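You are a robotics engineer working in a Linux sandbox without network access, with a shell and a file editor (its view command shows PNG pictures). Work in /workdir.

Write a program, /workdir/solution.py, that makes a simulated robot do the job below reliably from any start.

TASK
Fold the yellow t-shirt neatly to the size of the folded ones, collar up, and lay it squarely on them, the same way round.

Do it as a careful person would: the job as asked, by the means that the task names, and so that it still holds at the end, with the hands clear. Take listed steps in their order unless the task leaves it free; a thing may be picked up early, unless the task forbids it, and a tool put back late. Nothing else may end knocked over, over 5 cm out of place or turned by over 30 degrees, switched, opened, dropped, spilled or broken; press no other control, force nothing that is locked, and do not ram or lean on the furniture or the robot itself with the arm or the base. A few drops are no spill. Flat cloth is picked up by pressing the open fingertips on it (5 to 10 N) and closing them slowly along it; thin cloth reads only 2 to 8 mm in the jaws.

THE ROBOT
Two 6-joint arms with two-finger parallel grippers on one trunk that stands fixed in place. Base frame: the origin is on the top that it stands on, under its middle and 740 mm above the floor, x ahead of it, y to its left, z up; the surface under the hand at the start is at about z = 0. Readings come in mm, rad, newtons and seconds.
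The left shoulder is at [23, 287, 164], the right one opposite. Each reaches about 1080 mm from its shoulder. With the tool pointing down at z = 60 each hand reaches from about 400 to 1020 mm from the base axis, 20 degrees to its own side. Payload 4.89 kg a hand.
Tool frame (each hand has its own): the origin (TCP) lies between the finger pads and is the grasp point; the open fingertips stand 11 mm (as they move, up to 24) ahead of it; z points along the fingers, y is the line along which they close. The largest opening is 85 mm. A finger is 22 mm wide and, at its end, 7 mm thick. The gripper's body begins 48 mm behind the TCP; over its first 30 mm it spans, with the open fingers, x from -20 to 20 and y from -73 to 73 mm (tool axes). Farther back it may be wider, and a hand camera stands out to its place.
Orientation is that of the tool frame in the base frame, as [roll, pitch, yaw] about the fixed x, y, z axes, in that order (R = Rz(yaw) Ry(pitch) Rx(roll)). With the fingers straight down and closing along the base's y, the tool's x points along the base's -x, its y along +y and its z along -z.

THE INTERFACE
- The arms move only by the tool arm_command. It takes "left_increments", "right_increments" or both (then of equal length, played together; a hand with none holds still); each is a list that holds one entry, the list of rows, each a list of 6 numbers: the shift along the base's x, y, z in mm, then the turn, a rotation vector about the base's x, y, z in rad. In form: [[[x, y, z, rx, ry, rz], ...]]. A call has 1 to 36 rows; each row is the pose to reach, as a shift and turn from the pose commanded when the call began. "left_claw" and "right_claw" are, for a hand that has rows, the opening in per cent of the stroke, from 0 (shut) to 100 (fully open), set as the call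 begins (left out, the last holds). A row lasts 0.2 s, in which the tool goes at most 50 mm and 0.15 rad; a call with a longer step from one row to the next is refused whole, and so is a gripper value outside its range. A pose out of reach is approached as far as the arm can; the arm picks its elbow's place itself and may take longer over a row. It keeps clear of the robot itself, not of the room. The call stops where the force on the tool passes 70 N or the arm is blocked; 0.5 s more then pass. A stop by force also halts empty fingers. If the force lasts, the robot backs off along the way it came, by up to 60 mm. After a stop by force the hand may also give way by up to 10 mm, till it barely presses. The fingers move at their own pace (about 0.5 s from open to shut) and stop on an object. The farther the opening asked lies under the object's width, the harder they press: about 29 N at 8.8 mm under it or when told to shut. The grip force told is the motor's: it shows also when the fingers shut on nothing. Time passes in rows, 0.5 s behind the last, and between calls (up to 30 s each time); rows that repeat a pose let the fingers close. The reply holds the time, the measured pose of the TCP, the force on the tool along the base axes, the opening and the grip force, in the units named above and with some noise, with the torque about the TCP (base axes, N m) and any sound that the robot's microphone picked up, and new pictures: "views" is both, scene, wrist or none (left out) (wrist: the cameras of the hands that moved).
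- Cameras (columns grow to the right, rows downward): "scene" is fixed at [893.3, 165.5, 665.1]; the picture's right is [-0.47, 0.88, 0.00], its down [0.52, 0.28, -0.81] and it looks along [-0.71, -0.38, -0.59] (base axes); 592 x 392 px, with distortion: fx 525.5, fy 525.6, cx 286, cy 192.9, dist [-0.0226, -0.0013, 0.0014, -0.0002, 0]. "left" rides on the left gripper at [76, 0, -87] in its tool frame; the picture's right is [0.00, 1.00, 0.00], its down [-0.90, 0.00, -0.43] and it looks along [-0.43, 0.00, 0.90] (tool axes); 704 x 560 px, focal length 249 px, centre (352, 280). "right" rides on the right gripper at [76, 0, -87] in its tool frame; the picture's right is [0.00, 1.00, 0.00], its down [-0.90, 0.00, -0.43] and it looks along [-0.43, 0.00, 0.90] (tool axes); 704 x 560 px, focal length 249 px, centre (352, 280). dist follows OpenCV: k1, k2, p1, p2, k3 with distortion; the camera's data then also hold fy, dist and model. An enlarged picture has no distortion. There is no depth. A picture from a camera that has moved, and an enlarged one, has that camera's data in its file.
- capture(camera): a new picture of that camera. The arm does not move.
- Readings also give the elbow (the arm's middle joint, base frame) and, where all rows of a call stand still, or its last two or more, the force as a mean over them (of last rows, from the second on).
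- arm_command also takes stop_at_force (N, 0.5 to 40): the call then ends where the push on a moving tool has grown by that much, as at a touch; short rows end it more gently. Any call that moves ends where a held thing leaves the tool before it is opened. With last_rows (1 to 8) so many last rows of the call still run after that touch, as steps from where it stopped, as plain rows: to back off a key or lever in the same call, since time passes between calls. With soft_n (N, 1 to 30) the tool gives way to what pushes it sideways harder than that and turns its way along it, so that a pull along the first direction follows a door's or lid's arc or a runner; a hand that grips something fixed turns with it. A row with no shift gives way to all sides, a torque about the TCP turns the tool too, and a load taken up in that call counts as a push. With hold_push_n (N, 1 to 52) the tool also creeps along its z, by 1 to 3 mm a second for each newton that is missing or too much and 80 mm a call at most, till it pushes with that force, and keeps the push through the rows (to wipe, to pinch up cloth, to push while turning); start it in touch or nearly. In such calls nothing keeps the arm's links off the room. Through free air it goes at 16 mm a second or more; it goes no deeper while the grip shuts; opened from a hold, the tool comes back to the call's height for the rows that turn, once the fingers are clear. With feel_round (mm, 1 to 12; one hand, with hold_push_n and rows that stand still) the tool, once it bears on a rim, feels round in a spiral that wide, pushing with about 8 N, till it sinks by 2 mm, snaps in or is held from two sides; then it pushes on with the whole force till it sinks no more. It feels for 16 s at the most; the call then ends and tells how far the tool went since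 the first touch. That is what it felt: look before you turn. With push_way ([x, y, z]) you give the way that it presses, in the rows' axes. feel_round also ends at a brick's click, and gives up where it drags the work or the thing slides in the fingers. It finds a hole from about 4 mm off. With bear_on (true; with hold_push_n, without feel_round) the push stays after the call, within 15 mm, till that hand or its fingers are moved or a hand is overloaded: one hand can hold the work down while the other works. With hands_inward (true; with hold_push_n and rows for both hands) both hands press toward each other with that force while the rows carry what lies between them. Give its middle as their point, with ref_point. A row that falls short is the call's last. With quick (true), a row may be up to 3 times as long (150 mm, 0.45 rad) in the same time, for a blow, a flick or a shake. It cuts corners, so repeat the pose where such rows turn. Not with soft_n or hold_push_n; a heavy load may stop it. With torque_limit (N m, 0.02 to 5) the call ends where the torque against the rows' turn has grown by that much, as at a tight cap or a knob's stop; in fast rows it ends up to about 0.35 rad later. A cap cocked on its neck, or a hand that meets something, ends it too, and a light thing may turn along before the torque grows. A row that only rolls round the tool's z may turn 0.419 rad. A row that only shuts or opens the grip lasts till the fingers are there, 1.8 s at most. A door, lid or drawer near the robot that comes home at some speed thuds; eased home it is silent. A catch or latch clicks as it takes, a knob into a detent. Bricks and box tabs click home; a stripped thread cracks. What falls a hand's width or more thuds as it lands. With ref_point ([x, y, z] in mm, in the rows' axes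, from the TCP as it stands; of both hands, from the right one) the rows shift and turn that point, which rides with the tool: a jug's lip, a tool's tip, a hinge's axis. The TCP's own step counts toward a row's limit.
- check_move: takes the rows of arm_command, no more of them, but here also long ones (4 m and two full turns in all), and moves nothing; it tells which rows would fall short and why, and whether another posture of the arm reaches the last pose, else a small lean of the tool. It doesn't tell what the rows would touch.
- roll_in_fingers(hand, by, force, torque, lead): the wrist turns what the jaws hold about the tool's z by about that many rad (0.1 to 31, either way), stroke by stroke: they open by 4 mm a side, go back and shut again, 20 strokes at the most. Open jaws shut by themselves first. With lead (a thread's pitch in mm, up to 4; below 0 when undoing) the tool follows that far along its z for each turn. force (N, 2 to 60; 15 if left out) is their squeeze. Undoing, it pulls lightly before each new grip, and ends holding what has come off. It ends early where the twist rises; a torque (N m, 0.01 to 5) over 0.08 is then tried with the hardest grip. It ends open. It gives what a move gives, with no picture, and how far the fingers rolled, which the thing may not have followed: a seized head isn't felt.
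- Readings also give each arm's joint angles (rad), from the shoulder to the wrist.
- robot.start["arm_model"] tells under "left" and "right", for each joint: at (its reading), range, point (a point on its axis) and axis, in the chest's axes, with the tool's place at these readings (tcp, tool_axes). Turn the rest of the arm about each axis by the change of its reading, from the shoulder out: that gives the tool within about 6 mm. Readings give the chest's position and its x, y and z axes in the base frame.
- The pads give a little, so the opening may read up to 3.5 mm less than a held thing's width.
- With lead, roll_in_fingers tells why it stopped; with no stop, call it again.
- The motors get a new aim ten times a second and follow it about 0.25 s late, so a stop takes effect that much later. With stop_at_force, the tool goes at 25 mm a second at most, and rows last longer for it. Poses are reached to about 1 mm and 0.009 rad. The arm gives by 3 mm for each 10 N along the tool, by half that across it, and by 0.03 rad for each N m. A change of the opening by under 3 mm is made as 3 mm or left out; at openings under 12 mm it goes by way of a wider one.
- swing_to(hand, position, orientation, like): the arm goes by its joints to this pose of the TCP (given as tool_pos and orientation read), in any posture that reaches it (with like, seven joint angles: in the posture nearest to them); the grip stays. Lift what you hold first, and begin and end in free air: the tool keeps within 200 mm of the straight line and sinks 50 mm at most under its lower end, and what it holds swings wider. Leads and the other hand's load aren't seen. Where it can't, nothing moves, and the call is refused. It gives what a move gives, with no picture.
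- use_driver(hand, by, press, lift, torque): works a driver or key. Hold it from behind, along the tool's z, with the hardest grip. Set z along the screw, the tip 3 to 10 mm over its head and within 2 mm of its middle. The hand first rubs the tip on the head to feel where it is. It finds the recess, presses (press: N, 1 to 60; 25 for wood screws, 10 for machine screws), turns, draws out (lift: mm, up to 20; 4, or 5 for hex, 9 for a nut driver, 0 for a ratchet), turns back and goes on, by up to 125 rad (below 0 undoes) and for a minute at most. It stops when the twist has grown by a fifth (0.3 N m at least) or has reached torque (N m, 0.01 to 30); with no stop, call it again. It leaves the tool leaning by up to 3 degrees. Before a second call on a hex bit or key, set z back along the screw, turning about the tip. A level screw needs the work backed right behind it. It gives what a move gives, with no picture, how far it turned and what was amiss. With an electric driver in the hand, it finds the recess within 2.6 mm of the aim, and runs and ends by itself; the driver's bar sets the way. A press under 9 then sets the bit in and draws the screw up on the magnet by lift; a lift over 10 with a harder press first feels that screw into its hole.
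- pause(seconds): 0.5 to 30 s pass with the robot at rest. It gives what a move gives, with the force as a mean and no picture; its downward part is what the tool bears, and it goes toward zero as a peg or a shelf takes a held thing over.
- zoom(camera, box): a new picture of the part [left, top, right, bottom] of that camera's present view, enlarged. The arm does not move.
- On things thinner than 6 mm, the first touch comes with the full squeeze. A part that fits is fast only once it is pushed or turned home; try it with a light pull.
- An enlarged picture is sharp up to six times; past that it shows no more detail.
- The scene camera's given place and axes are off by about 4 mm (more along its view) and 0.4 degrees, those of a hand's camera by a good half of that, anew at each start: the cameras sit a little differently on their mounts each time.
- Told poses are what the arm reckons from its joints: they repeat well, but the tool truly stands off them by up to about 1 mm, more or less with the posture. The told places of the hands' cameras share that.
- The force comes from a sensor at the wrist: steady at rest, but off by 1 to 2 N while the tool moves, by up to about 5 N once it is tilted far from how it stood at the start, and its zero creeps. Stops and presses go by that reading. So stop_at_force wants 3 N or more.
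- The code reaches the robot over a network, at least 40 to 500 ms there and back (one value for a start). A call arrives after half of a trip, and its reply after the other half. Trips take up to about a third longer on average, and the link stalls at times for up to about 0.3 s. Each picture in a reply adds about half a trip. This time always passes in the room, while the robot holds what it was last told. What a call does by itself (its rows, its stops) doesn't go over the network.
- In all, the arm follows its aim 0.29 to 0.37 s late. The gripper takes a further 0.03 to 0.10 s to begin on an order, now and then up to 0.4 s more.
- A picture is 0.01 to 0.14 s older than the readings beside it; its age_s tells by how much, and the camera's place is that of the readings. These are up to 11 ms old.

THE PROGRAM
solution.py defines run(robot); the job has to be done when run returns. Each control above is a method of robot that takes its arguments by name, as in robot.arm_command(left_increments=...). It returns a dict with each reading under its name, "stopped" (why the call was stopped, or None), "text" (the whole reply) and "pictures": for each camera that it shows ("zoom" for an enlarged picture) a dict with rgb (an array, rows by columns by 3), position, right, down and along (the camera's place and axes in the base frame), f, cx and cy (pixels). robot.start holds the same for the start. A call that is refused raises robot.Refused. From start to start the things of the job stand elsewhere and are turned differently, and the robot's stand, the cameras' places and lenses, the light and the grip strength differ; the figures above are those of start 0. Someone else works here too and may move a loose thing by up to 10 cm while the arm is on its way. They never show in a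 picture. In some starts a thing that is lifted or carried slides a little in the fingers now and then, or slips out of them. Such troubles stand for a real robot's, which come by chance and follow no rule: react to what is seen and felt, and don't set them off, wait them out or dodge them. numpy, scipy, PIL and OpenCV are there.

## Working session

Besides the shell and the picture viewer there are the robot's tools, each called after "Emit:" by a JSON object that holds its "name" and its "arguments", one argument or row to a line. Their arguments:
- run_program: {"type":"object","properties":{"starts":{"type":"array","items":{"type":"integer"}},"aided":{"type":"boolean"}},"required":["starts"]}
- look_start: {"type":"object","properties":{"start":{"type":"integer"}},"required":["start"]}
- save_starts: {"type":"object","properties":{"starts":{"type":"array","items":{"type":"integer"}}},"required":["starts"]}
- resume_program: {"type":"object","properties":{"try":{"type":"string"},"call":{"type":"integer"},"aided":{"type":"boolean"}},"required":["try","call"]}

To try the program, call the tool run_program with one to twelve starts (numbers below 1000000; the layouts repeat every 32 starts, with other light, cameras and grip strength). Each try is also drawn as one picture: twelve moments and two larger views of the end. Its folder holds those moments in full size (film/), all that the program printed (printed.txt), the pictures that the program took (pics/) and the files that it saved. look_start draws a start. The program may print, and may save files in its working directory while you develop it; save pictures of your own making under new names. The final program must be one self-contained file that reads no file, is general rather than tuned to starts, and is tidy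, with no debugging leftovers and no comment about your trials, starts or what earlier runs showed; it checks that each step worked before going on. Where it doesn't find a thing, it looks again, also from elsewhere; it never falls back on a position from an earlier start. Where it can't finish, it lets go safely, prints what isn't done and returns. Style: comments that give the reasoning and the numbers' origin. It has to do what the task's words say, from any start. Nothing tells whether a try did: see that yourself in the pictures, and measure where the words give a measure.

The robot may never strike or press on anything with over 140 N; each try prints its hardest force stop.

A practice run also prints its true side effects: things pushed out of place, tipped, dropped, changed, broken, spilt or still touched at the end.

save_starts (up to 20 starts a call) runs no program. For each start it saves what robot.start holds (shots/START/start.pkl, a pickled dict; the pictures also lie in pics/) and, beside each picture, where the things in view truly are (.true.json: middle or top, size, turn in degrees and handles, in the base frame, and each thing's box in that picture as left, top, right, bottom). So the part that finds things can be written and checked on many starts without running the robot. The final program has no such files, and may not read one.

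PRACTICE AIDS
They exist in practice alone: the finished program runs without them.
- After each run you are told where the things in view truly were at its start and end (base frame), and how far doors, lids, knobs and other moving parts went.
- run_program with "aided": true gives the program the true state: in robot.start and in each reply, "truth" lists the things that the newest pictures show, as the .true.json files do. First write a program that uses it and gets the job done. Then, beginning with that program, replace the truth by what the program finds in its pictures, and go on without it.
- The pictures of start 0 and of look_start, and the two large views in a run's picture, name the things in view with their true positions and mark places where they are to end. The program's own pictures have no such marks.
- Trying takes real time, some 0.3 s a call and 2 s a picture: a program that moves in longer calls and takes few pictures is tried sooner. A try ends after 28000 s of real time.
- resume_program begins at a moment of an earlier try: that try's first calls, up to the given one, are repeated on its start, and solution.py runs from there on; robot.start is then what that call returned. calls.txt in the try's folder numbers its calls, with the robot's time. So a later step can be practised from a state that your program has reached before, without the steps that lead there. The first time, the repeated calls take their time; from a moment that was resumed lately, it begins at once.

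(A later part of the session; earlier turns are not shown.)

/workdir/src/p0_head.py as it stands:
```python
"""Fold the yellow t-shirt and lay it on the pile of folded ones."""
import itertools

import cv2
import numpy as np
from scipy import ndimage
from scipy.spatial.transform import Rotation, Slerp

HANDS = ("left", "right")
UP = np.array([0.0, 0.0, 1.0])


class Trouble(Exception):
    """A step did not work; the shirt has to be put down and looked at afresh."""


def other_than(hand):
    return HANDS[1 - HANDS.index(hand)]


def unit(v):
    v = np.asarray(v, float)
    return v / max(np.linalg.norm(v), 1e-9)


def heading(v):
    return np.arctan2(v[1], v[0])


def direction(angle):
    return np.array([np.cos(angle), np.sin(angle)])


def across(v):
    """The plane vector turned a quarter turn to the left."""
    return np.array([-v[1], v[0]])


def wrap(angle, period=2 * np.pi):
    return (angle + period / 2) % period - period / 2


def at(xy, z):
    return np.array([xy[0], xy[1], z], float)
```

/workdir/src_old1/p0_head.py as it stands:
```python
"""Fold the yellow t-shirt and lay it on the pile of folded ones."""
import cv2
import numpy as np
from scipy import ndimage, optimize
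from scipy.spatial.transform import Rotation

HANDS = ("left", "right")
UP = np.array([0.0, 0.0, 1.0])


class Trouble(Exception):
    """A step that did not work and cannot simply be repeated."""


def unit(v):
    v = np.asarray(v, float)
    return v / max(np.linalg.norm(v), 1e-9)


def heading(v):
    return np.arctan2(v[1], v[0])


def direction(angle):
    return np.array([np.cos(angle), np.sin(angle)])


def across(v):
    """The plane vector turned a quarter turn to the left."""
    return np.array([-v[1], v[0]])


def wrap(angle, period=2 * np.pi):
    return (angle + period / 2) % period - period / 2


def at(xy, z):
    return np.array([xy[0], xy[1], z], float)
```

```bash
cd /workdir && cat dev/fake.py dev/all.sh dev/build.py dev/dev2.py dev/tune.py
```

```text
# kinematic stand-in with a cartoon cloth: checks reach, call forms and program flow
import sys,os,time; sys.path.insert(0,'/workdir/dev')
import numpy as np,cv2
from scipy.spatial.transform import Rotation as R
import layouts as LY
from util import project,load
EXTRA={12:(np.array([229,-243.]),np.radians(-10)),4:(np.array([300,330.]),np.pi)}
def rot(a): return np.array([[np.cos(a),-np.sin(a)],[np.sin(a),np.cos(a)]])
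HEAP=np.load('/workdir/tmp/heap.npy')
OP1=np.array([[-215,-12],[215,-12],[225,60],[150,130],[95,215],[140,235],[125,335],[20,310],[-60,268],[-75,272],[-85,252],[-105,228],[-128,212],[-150,208],[-152,192],[-205,120],[-228,30]],float)
class Fake:
    class Refused(Exception): pass
    def __init__(s,k,g):
        s.k=k; s.g=g; s.start=LY.start(k); s.r=dict(s.start); s.r['pictures']={}; s.room=LY.room(k); s.mingap=99
        t=LY.things(k)['yellow t-shirt']; C=np.array(t['corners'])[:,:2]; oc=np.array(t['own_corners'])[:,:2]
        i,j=max(((i,j) for i in range(4) for j in range(4)),key=lambda ij:np.linalg.norm(C[ij[0]]-C[ij[1]]))
        A,B=sorted([C[i],C[j]],key=lambda p:np.linalg.norm(oc[2:]-p,axis=1).min()); s.A=A
        g['relief']=lambda pics,mask: 40.-30*(np.linalg.norm(g['GRID'][mask]-B,axis=1)<70)
        s.poly=g['Frame'](A,g['heading'](B-A)).place(HEAP); s.state='heap'; s.z=4; s.print=None
        pc,pa=LY.pile(k) or EXTRA[k%32]; s.T=g['Frame'](pc-109*g['direction'](pa+np.pi),pa+np.pi); s.held=None
    def tip(s,h):
        return np.array(s.r[h+'_tool_pos'])+24*R.from_euler('xyz',s.r[h+'_orientation']).as_matrix()[:,2]
    def arm_command(s,**a):
        r=dict(s.r); g=s.g; F=g['Frame']; hs=[h for h in('left','right') if h+'_increments' in a]
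        assert len({len(a[h+'_increments'][0]) for h in hs})==1
        for h in hs:
            rows=np.array(a[h+'_increments'][0]); assert 1<=len(rows)<=36
            assert np.linalg.norm(np.diff(np.r_[[[0]*6],rows][:,:3],axis=0),axis=1).max()<=50
            Q=R.from_rotvec(np.r_[[[0]*3],rows[:,3:]]); assert (Q[1:]*Q[:-1].inv()).magnitude().max()<=.15
            r[h+'_tool_pos']=(r[h+'_tool_pos']+rows[-1,:3]).tolist(); r[h+'_orientation']=(Q[-1]*R.from_euler('xyz',r[h+'_orientation'])).as_euler('xyz').tolist()
            if h+'_claw' in a: r[h+'_opening']=max(a[h+'_claw']*.85,2.3)
        r['time_s']=round(r['time_s']+.2*len(rows)+.8,1); r['stopped']=None; s.r=r
        c=a.get(hs[0]+'_claw')
        if c==0: s.held={h:s.tip(h)[:2] for h in hs}
        elif c and s.held: s.drop({h:s.tip(h)[:2] for h in s.held}); s.held=None
        return r
    def drop(s,now):
        g=s.g; F=g['Frame']; a=np.array(list(s.held.values())); b=np.array(list(now.values())); P=g['PATTERN']*(1,425/405)
        if s.T.local(b.mean(0))[1]>-20 and abs(s.T.local(b.mean(0))[0])<30 and s.state in('folding',):
            s.poly=s.T.place([[-92,10],[92,10],[92,220],[-92,220]]); s.z=56; return
        if s.state=='heap':
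            i=np.linalg.norm(a-s.A,axis=1).argmin(); d=g['heading'](b[1-i]-b[i])
            s.poly=b.mean(0)+OP1[:,:1]*g['direction'](d)+OP1[:,1:]*g['direction'](d-np.pi/2); s.state='op1'
            s.F=F(b.mean(0)-127*g['direction'](d)+244*g['direction'](d-np.pi/2),d+np.radians(42))
            Q=s.F.place(P); n=g['direction'](d-np.pi/2); t=(Q-b.mean(0))@n; s.poly=Q-np.minimum(t+12,0)[:,None]*n
            Q=s.F.place(g['spaced'](P,4)[0]); t=(Q-b.mean(0))@n; s.poly=Q-np.minimum(t+12,0)[:,None]*n
        elif s.state=='op1' or abs(s.F.local(a.mean(0))[0])<30 and s.state=='flat':
            i=s.F.local(a)[:,0].argmax(); ang=g['heading'](b[i]-b[1-i])-np.pi/2
            s.F=F(b.mean(0)-75*g['direction'](ang),ang); s.poly=s.F.place(g['spaced'](P,4)[0]); s.state='flat'
        else:
            L=s.F.local(s.poly); p,q=s.F.local(a.mean(0)),s.F.local(b.mean(0)); m=(p+q)/2; s.state='folding'
            if abs(p[0]-q[0])>abs(p[1]-q[1]): L[:,0]=np.minimum(L[:,0],m[0]-7) if p[0]>q[0] else np.maximum(L[:,0],m[0]+7)
            elif p[1]>q[1]: L[:,1]=np.minimum(L[:,1],m[1]-8)
            else: L[:,1]=2*m[1]-np.minimum(L[:,1],m[1]-8)
            s.poly=s.F.place(L)
    def pic(s,h,box=None):
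        ax=R.from_euler('xyz',s.r[h+'_orientation']).as_matrix()
        c=dict(position=s.r[h+'_tool_pos']+ax@[76,0,-87],right=ax@[0,1,0],down=ax@[-.9024,0,-.4309],along=ax@[-.4309,0,.9024],f=249.,cx=352.,cy=280.); W,H=704,560
        if box:
            z=704/(box[2]-box[0]); c.update(f=249*z,cx=(352-box[0])*z,cy=(280-box[1])*z); H=int((box[3]-box[1])*z)
        im=np.full((H,W,3),(90,85,80),np.uint8)
        def fill(P,z,col):
            P=np.concatenate([np.linspace(a,b,30) for a,b in zip(P,np.roll(P,-1,0))]) if len(P)==4 else P
            uv=project(c,np.c_[P,np.full(len(P),z)]); uv=uv[np.isfinite(uv).all(1)]
            cv2.fillPoly(im,[np.round(np.clip(uv,-2e4,2e4)*16).astype(np.int32)],col,cv2.LINE_AA,4)
        t=np.clip(s.room['table'],(-150,-1200),(2000,1200))
        for e,col in((8,(40,30,20)),(0,(170,168,155))): fill(np.array([[t[0,0],t[0,1]-e],[t[1,0]+e,t[0,1]-e],[t[1,0]+e,t[1,1]+e],[t[0,0],t[1,1]+e]]),0,col)
        fill(s.T.place([[-89,22],[-51,0],[-30,12],[30,12],[51,0],[89,22],[89,216],[-89,216]]),32,(10,100,110)); fill(s.poly,s.z,(180,150,25))
        c['rgb']=im; return c
    def zoom(s,camera,box): return dict(pictures={'zoom':s.pic(camera,box)})
    def capture(s,camera): return dict(pictures={camera:s.pic(camera)})
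if __name__=='__main__':
    src=open('/workdir/solution.py').read(); tune={}
    args=[a for a in sys.argv[1:] if '=' not in a]
    for a in sys.argv[1:]:
        if '=' in a: tune.update(eval('dict('+a+')'))
    for k in args:
        d=f'/workdir/tmp/f{k}'; os.makedirs(d,exist_ok=True); os.chdir(d)
        if os.path.exists('log.txt'): os.remove('log.txt')
        g={}; exec(compile(src,'solution.py','exec'),g); g.get('TUNE',{}).update(tune); t=time.time(); f=Fake(int(k),g); import io,contextlib
        with contextlib.redirect_stdout(io.StringIO()): g['run'](f)
        L=open('log.txt').read().splitlines() if os.path.exists('log.txt') else []
        print(k,f'{time.time()-t:.0f}s sim {f.r["time_s"]:.0f}',[l.split('angle=')[1].split('.')[0] for l in L if l.startswith('@ spread')][1:],'cost',' '.join(l.split('cost=')[1].split()[0] if 'cost=' in l else 'X' for l in L if l.startswith(('@ lay','@ plan','@ noplan'))),[l[:60] for l in L if l.startswith(('@ result','@ trouble'))] or L[-1:],flush=True)
cd /workdir; export OMP_NUM_THREADS=1 OPENBLAS_NUM_THREADS=1
(python3 dev/fake.py $(seq 0 2 31) "$@" > tmp/all0.txt 2>&1 & python3 dev/fake.py $(seq 1 2 31) "$@" > tmp/all1.txt 2>&1; wait); cat tmp/all0.txt tmp/all1.txt | sort -n | cut -c1-190
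import sys,glob,pickle,os,numpy as np
parts=sorted(glob.glob('src/p*.py'))
dev='final' not in sys.argv
if dev: parts+=['dev/dev2.py','dev/tune.py']
src=''.join(open(p).read() for p in parts)
if dev:
    tp={int(os.path.basename(d)):np.round(pickle.load(open(d+'/start.pkl','rb'))['pictures']['scene']['position'],1).tolist() for d in glob.glob('shots/*')}
    src+=f'\nSCENES={tp}\n'
open('solution.py','w').write(src); compile(src,'solution.py','exec'); print('built',len(src.splitlines()),'lines')
# ---- development only
import time,json,sys
LOG=open('log.txt','a')
def log(*a):
    print(*a,file=LOG,flush=True)
def note(tag,**k):
    f=lambda v: np.round(v).astype(int).tolist() if isinstance(v,np.ndarray) else round(float(v),1) if isinstance(v,(float,np.floating)) else v
    log('@',tag,' '.join(f'{a}={f(b)}' for a,b in k.items()),f'cpu={time.process_time()-CPU0:.0f}')
CPU0=time.process_time()
class Spy:
    def __init__(s,robot):
        s._r=robot; s.start=robot.start; s.Refused=robot.Refused; s.n=0; s.t0=time.time()
    def __getattr__(s,name):
        f=getattr(s._r,name)
        def call(**a):
            t=time.time(); r=f(**a); s.n+=1
            hs=[h for h in HANDS if h+'_increments' in a]
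            n=len(a[hs[0]+'_increments'][0]) if hs else 0
            ex={k.replace('left_',''):(round(v) if isinstance(v,float) else v) for k,v in a.items() if 'increments' not in k and k not in('box','right_claw')}
            log(f"  #{s.n} {name[:4]} {n}r {ex} real {time.time()-t:.0f}/{time.time()-s.t0:.0f} t {r.get('time_s')}",*[f"| {h[0]} {np.round(r[h+'_tool_pos']).astype(int).tolist()} F{np.round(r[h+'_force']).astype(int).tolist()} o{r[h+'_opening']}" for h in hs],(r.get('stopped') or '')[:130])
            if r.get('pictures') and r.get('truth'): log('   TRUTH',s.n,json.dumps([t for t in r['truth'] if 'blue' not in t['name']]))
            return r
        return call
_bp=Hands.best_plan
def _best_plan(self,options,together=()):
    p=_bp(self,options,together)
    if sys._getframe(1).f_code.co_name=='lay_out': pass
    elif p: note('plan',gap=p.gap,cost=p.cost,yaw=np.degrees([[w[p.given[3]].yaw,w[-1].yaw] for w in p.ways.values()]),end=np.array([w[-1].tip for w in p.ways.values()]),lean=np.degrees([w[-1].lean for w in p.ways.values()]))
    else: note('noplan')
    return p
Hands.best_plan=_best_plan
_mv=Hands.move
def _move(self,ways,*a,**k):
    try: return _mv(self,ways,*a,**k)
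    except Trouble:
        f=lambda p:(np.round(p.tip).astype(int).tolist(),round(np.degrees(p.yaw)),None if p.lean is None or isinstance(p.lean,str) else np.degrees(p.lean).round().astype(int).tolist())
        log('@ noroom',round(self.plan(ways).gap),{h:f(self.pose(h)) for h in HANDS},'->',{h:[f(p) for p in w[-2:]] for h,w in ways.items()}); raise
Hands.move=_move
_run=run
def run(robot):
    import traceback
    p=robot.start['pictures'].get('scene')
    k=None
    if p is not None:
        k=min(SCENES,key=lambda k:np.linalg.norm(np.subtract(SCENES[k],p['position'])))
        if np.linalg.norm(np.subtract(SCENES[k],p['position']))<1: TUNE.update(VARS.get(k,{}))
    log('variant',k,TUNE)
    try: _run(Spy(robot))
    except Exception as e:
        log(traceback.format_exc()); print('EXC',repr(e)[:100])
TUNE=dict(spreads=3,misfit=4.6,side_lean=20,finish='S',over=10,short=5,t_inset=18,t_grip=(40,8,0,70),t_sweep=1)
VARS={0:{},1:dict(over=22,short=0,side_lean=35),13:dict(side_lean=0),19:dict(over=0,short=12),7:dict(over=30,side_lean=35),24:dict(side_lean=0),
4:dict(finish='X'),9:dict(finish='X',t_grip=(50,16,0,70),t_sweep=0,side_lean=35),15:dict(finish='X',t_grip=(40,14,45,76),side_lean=0),
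22:dict(finish='Y'),25:dict(finish='Y',t_grip=(30,4,0,70),t_sweep=0,t_inset=12,side_lean=35),29:dict(finish='Y',t_grip=(44,14,90,80),t_sweep=0,side_lean=0)}
```

```bash
cd /workdir && cat src/p2_see.py src/p3_room.py dev/layouts.py dev/mont.py dev/scenes.py
```

```text
# ---------------------------------------------------------------- seeing

CELL = 2.0  # mm for each pixel of a top view
CORNER = np.array([-120.0, -900.0])  # the top view covers all of the table that a hand can reach
GRID = CORNER + CELL * np.stack(np.meshgrid(np.arange(460), np.arange(900), indexing="ij"), -1)


def project(picture, points):
    """Pixels of points in the base frame; NaN for those that the camera cannot show."""
    rays = np.asarray(points, float) - picture["position"]
    depth = rays @ picture["along"]
    depth = np.where(depth > 1, depth, np.nan)
    x, y = rays @ picture["right"] / depth, rays @ picture["down"] / depth
    if picture.get("dist") is not None:
        k1, k2, p1, p2, k3 = picture["dist"]
        r2 = np.where(x * x + y * y < 1.5, x * x + y * y, np.nan)
        gain = 1 + r2 * (k1 + r2 * (k2 + r2 * k3))
        x, y = (x * gain + 2 * p1 * x * y + p2 * (r2 + 2 * x * x),
                y * gain + 2 * p2 * x * y + p1 * (r2 + 2 * y * y))
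    return np.stack([picture["cx"] + picture["f"] * x,
                     picture["cy"] + picture.get("fy", picture["f"]) * y], -1)


def top_view(picture, height, rows=None, box=...):
    """The picture's first rows as seen straight from above, true to scale at this height, and
    where that view is valid."""
    pixels = project(picture, np.insert(GRID[box], 2, height, axis=-1))
    pixels = np.nan_to_num(pixels, nan=-9.0).astype(np.float32)
    rgb = cv2.GaussianBlur(np.asarray(picture["rgb"], np.float32)[:rows], (0, 0), 0.7)
    seen = (pixels >= 0).all(-1) & (pixels <= np.array(rgb.shape[1::-1]) - 1).all(-1)
    return cv2.remap(rgb, pixels[..., 0], pixels[..., 1], cv2.INTER_LINEAR), seen


def sample(image, points):
    cells = (np.asarray(points, float) - CORNER) / CELL
    flat = ndimage.map_coordinates(image, cells.reshape(-1, 2).T, order=1, mode="nearest")
    return flat.reshape(cells.shape[:-1])


def largest(mask):
    labels, count = ndimage.label(ndimage.binary_opening(mask))
    if not count:
        return np.zeros_like(mask)
    return ndimage.binary_fill_holes(labels == np.bincount(labels[labels > 0]).argmax())


def yellow(rgb):
    """The shirt has under half as much blue as green; table tops have 0.65 and more, and
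    brown wood is told apart by its red."""
    red, green, blue = np.moveaxis(rgb, -1, 0)
    return (blue < 0.55 * (green + 3)) & (green > 15) & (red < 1.45 * green) & (red > 0.8 * green)


def teal(rgb):
    """The folded shirt on top has hardly any red; the robot's blue caps have 0.6 of their green."""
    red, green, blue = np.moveaxis(rgb, -1, 0)
    return (red < 0.45 * green) & (green > 0.65 * blue) & (green > 10)


def printed(rgb):
    """The red and the blue of the print, which is on the shirt's front only."""
    red, green, blue = np.moveaxis(rgb, -1, 0)
    return (red > 1.8 * green + 5) | (blue > 1.3 * red + 5)


def relief(pictures, mask):
    """The cloth's height at each cell of a mask: that at which two pictures of it, taken from
    different places, show the same grain."""
    box = ndimage.find_objects(mask.astype(int))[0]
    weight = ndimage.binary_erosion(mask)[box].astype(np.float32)

    def blur(image, size):
        return (cv2.GaussianBlur(image * weight, (0, 0), size)
                / np.maximum(cv2.GaussianBlur(weight, (0, 0), size), 1e-3))

    levels, likeness = np.arange(0, 80, 4.0), []
    for level in levels:
        lights = [np.log(top_view(picture, level, box=box)[0].sum(-1) + 5) for picture in pictures]
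        a, b = (light - blur(light, 2.5) for light in lights)
        likeness.append(blur(a * b, 4) / np.sqrt(blur(a * a, 4) * blur(b * b, 4) + 1e-12))
    return levels[np.argmax(likeness, 0)][mask[box]]


def find_rim(views, axis, sign, beyond):
    """Where the table ends along an axis, or None: the nearest straight line farther out than
    `beyond` along which the pale top turns dark."""
    dark = looked = 0
    for rgb, seen in views:
        light = rgb.sum(-1)
        pale = seen & (rgb.min(-1) > 0.55 * rgb.max(-1))
        inner = ndimage.binary_erosion(pale, iterations=2)
        valid = ndimage.binary_erosion(seen, iterations=3)
        valid &= np.roll(inner, 5 * sign, axis) & np.roll(inner, 9 * sign, axis)
        valid &= ~ndimage.binary_dilation(seen & (rgb.min(-1) < 0.3 * rgb.max(-1)), iterations=2)
        darkest = ndimage.minimum_filter1d(light, 3, axis)
        dark += (valid & (darkest < 0.72 * np.roll(light, 5 * sign, axis))).sum(1 - axis)
        looked += valid.sum(1 - axis)
    places = CORNER[axis] + CELL * np.arange(len(dark))
    found = places[(dark > 0.7 * looked) & (dark * CELL > 80) & (sign * places > beyond)]
    return sign * (sign * found).min() if len(found) else None


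class Frame:
    """A place and direction on the table: v runs along `down`, u across it."""

    def __init__(self, origin, angle):
        self.origin, self.angle = np.asarray(origin, float), float(angle)
        self.down = direction(angle)
        self.side = across(self.down)

    def place(self, uv):
        return self.origin + np.asarray(uv, float) @ np.array([self.side, self.down])

    def local(self, xy):
        return (np.asarray(xy, float) - self.origin) @ np.array([self.side, self.down]).T


class Shape:
    """A silhouette on the table."""

    def __init__(self, mask, rgb):
        self.mask = mask
        self.print_area = (printed(rgb) & (ndimage.distance_transform_edt(mask) > 3)).sum() * CELL ** 2
        self.area = mask.sum() * CELL ** 2
        self.points = GRID[mask]
        self.centre = self.points.mean(0)
        contours, _ = cv2.findContours(mask.astype(np.uint8), cv2.RETR_EXTERNAL, cv2.CHAIN_APPROX_NONE)
        self.outline = CORNER + CELL * max(contours, key=len)[:, 0, ::-1]
        inside, outside = ndimage.distance_transform_edt(mask), ndimage.distance_transform_edt(~mask)
        self.depth = ndimage.gaussian_filter(CELL * np.where(mask, inside - 0.5, 0.5 - outside), 0.8)

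    def outward(self, points):
        """The outline's outward normal at or near these points."""
        slope = np.stack([sample(self.depth, points - step) - sample(self.depth, points + step)
                          for step in 4 * np.eye(2)], -1)
        return slope / np.maximum(np.linalg.norm(slope, axis=-1, keepdims=True), 1e-6)

    def tips(self):
        """The points of the outline that stand farther from the middle than their neighbours."""
        reach = ndimage.gaussian_filter1d(np.linalg.norm(self.outline - self.centre, axis=1), 2, mode="wrap")
        return self.outline[reach == ndimage.maximum_filter1d(reach, 25, mode="wrap")]

    def nearest(self, point):
        """The outline's nearest point, and its inward normal averaged over a finger's width."""
        spot = self.outline[np.linalg.norm(self.outline - point, axis=1).argmin()]
        around = self.outline[np.linalg.norm(self.outline - spot, axis=1) < 15]
        return spot, -unit(self.outward(around).mean(0))

    def ends(self, frame, u=None, v=None):
        """Where the shape begins and ends on the line at this u, or at this v, in a frame."""
        local = frame.local(self.outline)
        axis, place = (0, u) if v is None else (1, v)
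        hits = local[np.abs(local[:, axis] - place) < 2.5, 1 - axis]
        if not len(hits):
            raise Trouble("the shirt does not lie where it should")
        return np.array([hits.min(), hits.max()])


# Half the outline of the shirt lying flat, in mm: u across, v down from the neck points. It runs
# from the back of the neck over the shoulder, round the sleeve and down the side to the hem.
HALF_PATTERN = np.array([[0, 15], [20, 13], [38, 7], [51, 0], [62, 9], [142, 48], [246, 124],
                         [186, 203], [152, 187], [153, 405], [0, 405]], float)
PATTERN = np.r_[HALF_PATTERN, HALF_PATTERN[-2::-1] * (-1, 1)]


def spaced(line, step):
    """Points at even steps along a line, and the normals to its right."""
    run = np.r_[0, np.cumsum(np.linalg.norm(np.diff(line, axis=0), axis=1))]
    marks = np.arange(step / 2, run[-1], step)
    points, ahead, behind = (np.stack([np.interp(marks + d, run, c) for c in line.T], 1)
                             for d in (0, 3, -3))
    along = ahead - behind
    return points, -across(along.T).T / np.linalg.norm(along, axis=1, keepdims=True)


EDGE_STEP = 7.0
EDGE, EDGE_NORMALS = spaced(PATTERN, EDGE_STEP)
# Any fold makes a straight edge too, so the straight sides and the hem count for less.
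EDGE_WEIGHTS = np.where(EDGE[:, 1] > 230, 0.5, 1.0)


class Fit:
    """The pattern laid over a silhouette, and the parts of its edge that the outline follows."""

    def __init__(self, shape, frame):
        self.shape = shape
        for tolerance in (8.0, 5.0, 4.0, 4.0):
            self.frame = frame
            points = frame.place(EDGE)
            depth, outward = sample(shape.depth, points), shape.outward(points)
            facing = (outward * (frame.place(EDGE_NORMALS) - frame.origin)).sum(1)
            self.match = np.exp(-(depth / tolerance) ** 2) * (facing > 0.85)
            # One Gauss-Newton step for shift and turn; the small diagonal holds what nothing fixes.
            centre = frame.place((0, 150))
            jacobian = np.c_[outward, (across((points - centre).T).T * outward).sum(1) / 200]
            weighted = jacobian.T * self.match
            step = np.linalg.solve(weighted @ jacobian + 0.5 * np.eye(3), weighted @ depth)
            angle = frame.angle + step[2] / 200
            frame = Frame(centre + step[:2] - 150 * direction(angle), angle)
        pattern = PATTERN.astype(np.float32)
        spots = self.frame.local(shape.points[::25])
        self.outside = shape.area * np.mean(
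            [cv2.pointPolygonTest(pattern, tuple(spot), True) < -10 for spot in spots])
        self.score = EDGE_STEP * (self.match * EDGE_WEIGHTS).sum() - self.outside / 150

    def follows(self, uv, within):
        """The share of the pattern's edge near a point that is found in the outline."""
        return self.match[np.linalg.norm(EDGE - uv, axis=1) < within].mean()


def fit_shirt(shape):
    """The best place for the pattern. Each pair of edge points that face the same way votes."""
    rim = shape.outline[::3]
    rim_normals, peaks = shape.outward(rim), []
    for angle in np.radians(np.arange(0, 360, 3)):
        frame = Frame((0, 0), angle)
        i, k = np.nonzero(frame.place(EDGE_NORMALS) @ rim_normals.T > 0.96)
        cells = ((rim[k] - frame.place(EDGE[i] - (0, 150)) - shape.centre) / 5 + 50).astype(int)
        near = ((cells >= 0) & (cells < 100)).all(1)
        votes = np.bincount(cells[near] @ (100, 1), EDGE_WEIGHTS[i][near], 10000).reshape(100, 100)
        votes = cv2.GaussianBlur(votes, (0, 0), 0.8)
        cell = np.array(np.unravel_index(votes.argmax(), votes.shape))
        peaks.append((votes.max(), shape.centre + 5 * (cell - 49.5) - 150 * frame.down, angle))
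    peaks.sort(key=lambda peak: -peak[0])
    return max((Fit(shape, Frame(*peak[1:])) for peak in peaks[:30]), key=lambda fit: fit.score)


def on_neck(shape, frame):
    """The frame moved so that the neckline, with its two points, lies where the pattern has it."""
    local = frame.local(shape.outline)
    us, best = np.arange(-68, 69, 2.0), (np.inf, 0, 0)
    tops = np.array([local[np.abs(local[:, 0] - u) < 1.5, 1].min(initial=999)
                     for u in np.arange(-108, 109, 2.0)])
    for first in range(41):
        offsets = tops[first:first + len(us)] - np.interp(np.abs(us), *HALF_PATTERN[:6].T)
        slant = np.polyval(np.polyfit(us, offsets, 1), us)
        best = min(best, ((offsets - slant).std(), 2 * first - 40, offsets.mean()))
    misfit, u, v = best
    return Frame(frame.place((u, v)), frame.angle), misfit


# ---------------------------------------------------------------- the room

PILE_TOP = 42.0  # two folded shirts of 21 mm
CLEAR_ROWS = 312  # below this row a hand camera sees its own fingers
LOOK_BOX = [162, 10, 542, CLEAR_ROWS]  # from LOOK_HEIGHT it shows 650 by 700 mm of the table
LOOK_HEIGHT, LOOK_LEAN, CAMERA_BEHIND = 500.0, (0.0, 0.1), 64.0
POSTS = np.array([[0, 0, 65], [60, 420, 85], [60, -420, 85]])  # the mast's and the arms' feet


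class Pile:
    """The top folded shirt. Its frame begins at the collar end and runs to the folded edge."""

    def __init__(self, shape):
        self.centre, size, angle = cv2.minAreaRect(shape.outline.astype(np.float32))
        self.centre = np.array(self.centre)
        # The colour test loses about 3 mm all round, where the edge curves into shadow.
        self.width, self.length = min(size) + 6, max(size) + 6
        angle = np.radians(angle) + np.pi / 2 * (size[1] > size[0])
        # Of the collar end only the two neck points reach the rectangle.
        v = (shape.points - self.centre) @ direction(angle)
        angle += np.pi * ((v > max(size) / 2 - 14).sum() < (v < 14 - max(size) / 2).sum())
        self.frame = Frame(self.centre - self.length / 2 * direction(angle), angle)

    def distance(self, points):
        local = np.abs(self.frame.local(points) - (0, self.length / 2))
        return (local - (self.width / 2, self.length / 2)).max(-1)


class Room:
    """The table's bounds (least and greatest x, y), the walls, and the pile."""

    def __init__(self, start):
        # Until a rim is seen, only the room that the robot itself takes up counts as free.
        self.table = np.array([[-220.0, -520.0], [650.0, 520.0]])
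        self.walls = self.table.copy()
        self.pile = None
        self.measure([start["pictures"][hand] for hand in HANDS])

    def measure(self, pictures, open_ends=False):
        """Find the rims. With open_ends the pictures cover both ends, so no rim means none near."""
        views = [top_view(picture, 0, CLEAR_ROWS) for picture in pictures]
        front = find_rim(views, 0, 1, 300)
        if front:
            self.table[1, 0] = front
            # The hands start as far out as 650 mm, so a nearer rim can have no wall behind it.
            self.walls[1, 0] = front if front > 650 else 2000
        views = [(rgb, seen & (GRID[..., 0] < self.table[1, 0] - 6)) for rgb, seen in views]
        for end, sign in enumerate((-1, 1)):
            side = find_rim(views, 1, sign, 480)
            if side or open_ends:
                self.table[end, 1] = self.walls[end, 1] = side or 900 * sign

    @staticmethod
    def from_posts(points):
        return (np.linalg.norm(points[:, None] - POSTS[:, :2], axis=2) - POSTS[:, 2]).min(1)

    def free(self, points):
        """How far (mm) each point is inside the free part of the table."""
        return np.min([(points - self.table[0]).min(1), (self.table[1] - points).min(1),
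                       self.from_posts(points), self.pile.distance(points) - 20], 0)

    def places(self, outline, angles, overlap=0.0):
        """Frames in which an outline lies on free table, well out from the robot."""
        rim, _ = spaced(np.r_[outline, outline[:1]], 20)
        for angle in angles:
            turned = Frame((0, 0), angle).place(np.r_[rim, outline])
            x = min(self.table[1, 0] - 6 - turned[:, 0].max(), 400 - turned[:, 0].mean())
            for y in np.arange(-300, 301, 25) - turned[:, 1].mean():
                if self.free(turned + (x, y)).min() >= -overlap:
                    yield Frame((x, y), angle)


class Eyes:
    """Takes pictures from straight above, with the other hand out of the way."""

    def __init__(self, hands, room):
        self.hands, self.room = hands, room

    def over(self, xy):
        """The pose with the camera above a place, or as near to that as the room allows."""
        tip = np.clip((xy[0] + CAMERA_BEHIND, xy[1]), self.room.walls[0] + 110, self.room.walls[1] - 110)
        return Pose((max(tip[0], 260), tip[1], LOOK_HEIGHT), 0, wish=LOOK_LEAN)

    def search(self, colour):
        """Roughly where the largest patch of a colour is, looking from several places."""
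        for x, spread in ((370, 230), (300, 380), (420, 130)):
            self.hands.travel({"left": self.over((x, spread)), "right": self.over((x, -spread))})
            pictures = [self.hands.robot.capture(camera=hand)["pictures"][hand] for hand in HANDS]
            self.room.measure(pictures, open_ends=True)
            self.hands.planner.known.clear()
            views = [top_view(picture, 25, CLEAR_ROWS) for picture in pictures]
            mask = max((largest(colour(rgb) & seen & self._on_table()) for rgb, seen in views), key=np.sum)
            if mask.sum() * CELL ** 2 > 8000:
                return GRID[mask].mean(0)
        raise Trouble("a shirt is nowhere to be seen")

    def _on_table(self):
        return ((GRID > self.room.table[0]) & (GRID < self.room.table[1] + 30)).all(-1)

    def _picture(self, hand, xy):
        other = other_than(hand)
        self.hands.travel({hand: self.over(xy), other: parked(other)})
        return self.hands.robot.zoom(camera=hand, box=LOOK_BOX)["pictures"]["zoom"]

    def heights(self, shape):
        """The heights of a shape's points. One camera takes both views, so its errors cancel."""
        hand = "left" if shape.centre[1] > 0 else "right"
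        return relief([self._picture(hand, shape.centre + (0, y)) for y in (-80, 80)], shape.mask)

    def look(self, centre, colour, height):
        """The whole silhouette of the thing of this colour, expected near centre."""
        for _ in range(4):
            if centre is None:
                centre = self.search(colour)
            rgb, seen = top_view(self._picture("left" if centre[1] > 0 else "right", centre), height)
            mask = largest(colour(rgb) & seen & self._on_table())
            if mask.sum() * CELL ** 2 < 8000:
                centre = None
                continue
            shape = Shape(mask, rgb)
            cut_off = (ndimage.binary_dilation(mask, iterations=2) & ~seen).any()
            # Seen aslant, a raised edge would seem to lie farther out than it does.
            if not cut_off and np.linalg.norm(shape.centre - centre) < 110:
                return shape
            centre = (shape.outline.min(0) + shape.outline.max(0)) / 2
        raise Trouble("a shirt cannot be seen whole")


import json,pickle,numpy as np
EDGE={k:560 for k in range(32)}; EDGE.update({k:510 for k in (1,3,4,5,8,11,16,17,23,24,25,28,31)}); EDGE.update({14:460,20:460})
SIDE={}
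for w,ks in ((525,(0,7,8,9,13,15,19,21,24,26,28,29)),(575,(1,4,11,17,25,31)),(625,(2,10,14,18,22,27)),(675,(3,)),(725,(20,30)),(775,(5,16)),(876,(23,))):
    for k in ks: SIDE[k]=w
def things(k):
    th={}
    for c in ('scene','left','right'):
        for t in json.load(open(f'/workdir/shots/{k}/pics/000_{c}.true.json'))['things']: th[t['name']]=t
    return th
def start(k): return pickle.load(open(f'/workdir/shots/{k}/start.pkl','rb'))
def room(k):
    k%=32
    if k in (6,12): return dict(walls=np.array([[-2000,-520],[730,2000.]]),table=np.array([[-65,-520],[730,2000.]]))
    return dict(walls=np.array([[EDGE[k]-795,-2000],[2000.,SIDE[k]]]),table=np.array([[EDGE[k]-795,-2000],[EDGE[k],SIDE[k]]],float))
if __name__=='__main__':
    for k in range(32):
        th=things(k); t=th.get('folded teal t-shirt'); y=th['yellow t-shirt']
        print(k,EDGE[k],SIDE.get(k),t and {a:b for a,b in t.items() if a in('centre','middle','yaw','turn','yaw_deg')},y['centre'][:2])
    print(t)
def pile(k):
    k%=32
    for j in (k,k+32,k+64,k+96):
        try: t=things(j).get('folded teal t-shirt')
        except FileNotFoundError: continue
        if t: return np.array(t['centre'][:2]),np.radians(t['yaw']+90)
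# usage: mont.py RUN starts first:last [width] ; zooms of the shirt by number among the 'look' zooms
import sys; sys.path.insert(0,'dev')
from util import *
exec(open('src/p0_head.py').read()+open('src/p2_see.py').read())
def tile(p,half=280,z=4,res=1.5):
    c=load(p); rgb,seen=top_view(c,z); m=largest(yellow(rgb)&seen)
    if m.sum()<500: return None
    P=GRID[m]; ce=(P.min(0)+P.max(0))/2
    g=190/max(np.percentile(rgb[m][:,0],90),1)
    return np.clip(ortho(c,ce[0]-half,ce[0]+half,ce[1]-half,ce[1]+half,res=res,z=z)*g,0,255).astype(np.uint8)
def zooms(run,k): return sorted(glob.glob(f'runs/{run}_start{k}/pics/*zoom.png'))
if __name__=='__main__':
    run=sys.argv[1]; ks=sys.argv[2].split(','); idx=[int(i) for i in sys.argv[3].split(',')]; ims=[];lab=[]
    o=dict(w=260,half=280,z=4,cols=len(idx)); o.update({a.split('=')[0]:int(a.split('=')[1]) for a in sys.argv[4:]})
    for k in ks:
        ps=zooms(run,k)
        for i in idx:
            t=tile(ps[i],o['half'],o['z'],min(1.5,2*o['half']/o['w'])) if -len(ps)<=i<len(ps) else None
            ims.append(t if t is not None else np.zeros((9,9,3),np.uint8)); lab.append(f'{k}:{i}')
    sheet(ims,o['cols'],'tmp/a.png',w=o['w'],labels=lab)
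import sys; sys.path.insert(0,'dev')
from util import *
import layouts as LY
run=sys.argv[1]; ks=sys.argv[2].split(','); n=int(sys.argv[3]); w=int(sys.argv[4]) if len(sys.argv)>4 else 260; ims=[];lab=[]
for k in ks:
    ps=sorted(glob.glob(f'runs/{run}_start{k}/pics/*scene.png'))[-n:]
    l=[l for l in open(f'runs/{run.split("+")[0]}_start{k}/log.txt') if l.startswith('@ room')]
    pc=eval(l[0].split('pile=')[1].split(' angle')[0]) if l else LY.pile(int(k))[0]
    for p in ps:
        c=load(p); P=np.r_[pc,190.]; uv=project(c,P[None])[0]; r=int(250*c['f']/np.linalg.norm(P-c['position']))
        im=cv2.getRectSubPix(c['rgb'],(2*r,2*r),tuple(map(float,uv))); im=cv2.resize(im,(w,w),interpolation=cv2.INTER_CUBIC)
        ims.append(np.clip(im*(220/max(np.percentile(im,97),1)),0,255).astype(np.uint8)); lab.append(k)
sheet(ims,6 if n in(1,2,3,6) else n,'tmp/a.png',labels=lab)
```

```bash
cd /workdir && python3 dev/mont.py 015 0,1,7,13,19 7,-1 w=300 half=250 z=20 cols=5 && grep -h -E "@ (strip|result)" runs/015_start{0,1,7,13,19}/log.txt | cut -c1-200; cat runs/015_start0/printed.txt | tail -5; ls runs/015_start0
```

```text
@ strip length=426.6 widths=[[-85, 99], [-87, 97], [-93, 98], [-99, 101]] cpu=13
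@ result off=[6, -13, 21, -29] fill=0.9 print=748.0 cpu=15
@ strip length=425.9 widths=[[-86, 80], [-92, 73], [-95, 74], [-104, 74]] cpu=26
@ result off=[-2, -23, 5, -37] fill=0.8 print=824.0 cpu=27
@ strip length=426.0 widths=[[-90, 94], [-92, 93], [-96, 89], [-99, 73]] cpu=13
@ result off=[-6, -23, -3, -38] fill=0.9 print=760.0 cpu=14
@ strip length=427.9 widths=[[-76, 94], [-85, 95], [-90, 100], [-93, 98]] cpu=15
@ result off=[1, -22, 30, -38] fill=0.8 print=824.0 cpu=17
@ strip length=420.4 widths=[[-88, 88], [-90, 87], [-91, 89], [-103, 90]] cpu=14
@ result off=[2, -19, 31, -38] fill=0.8 print=796.0 cpu=16
calls.txt
film
film.png
log.txt
pics
printed.txt
solution.py
```

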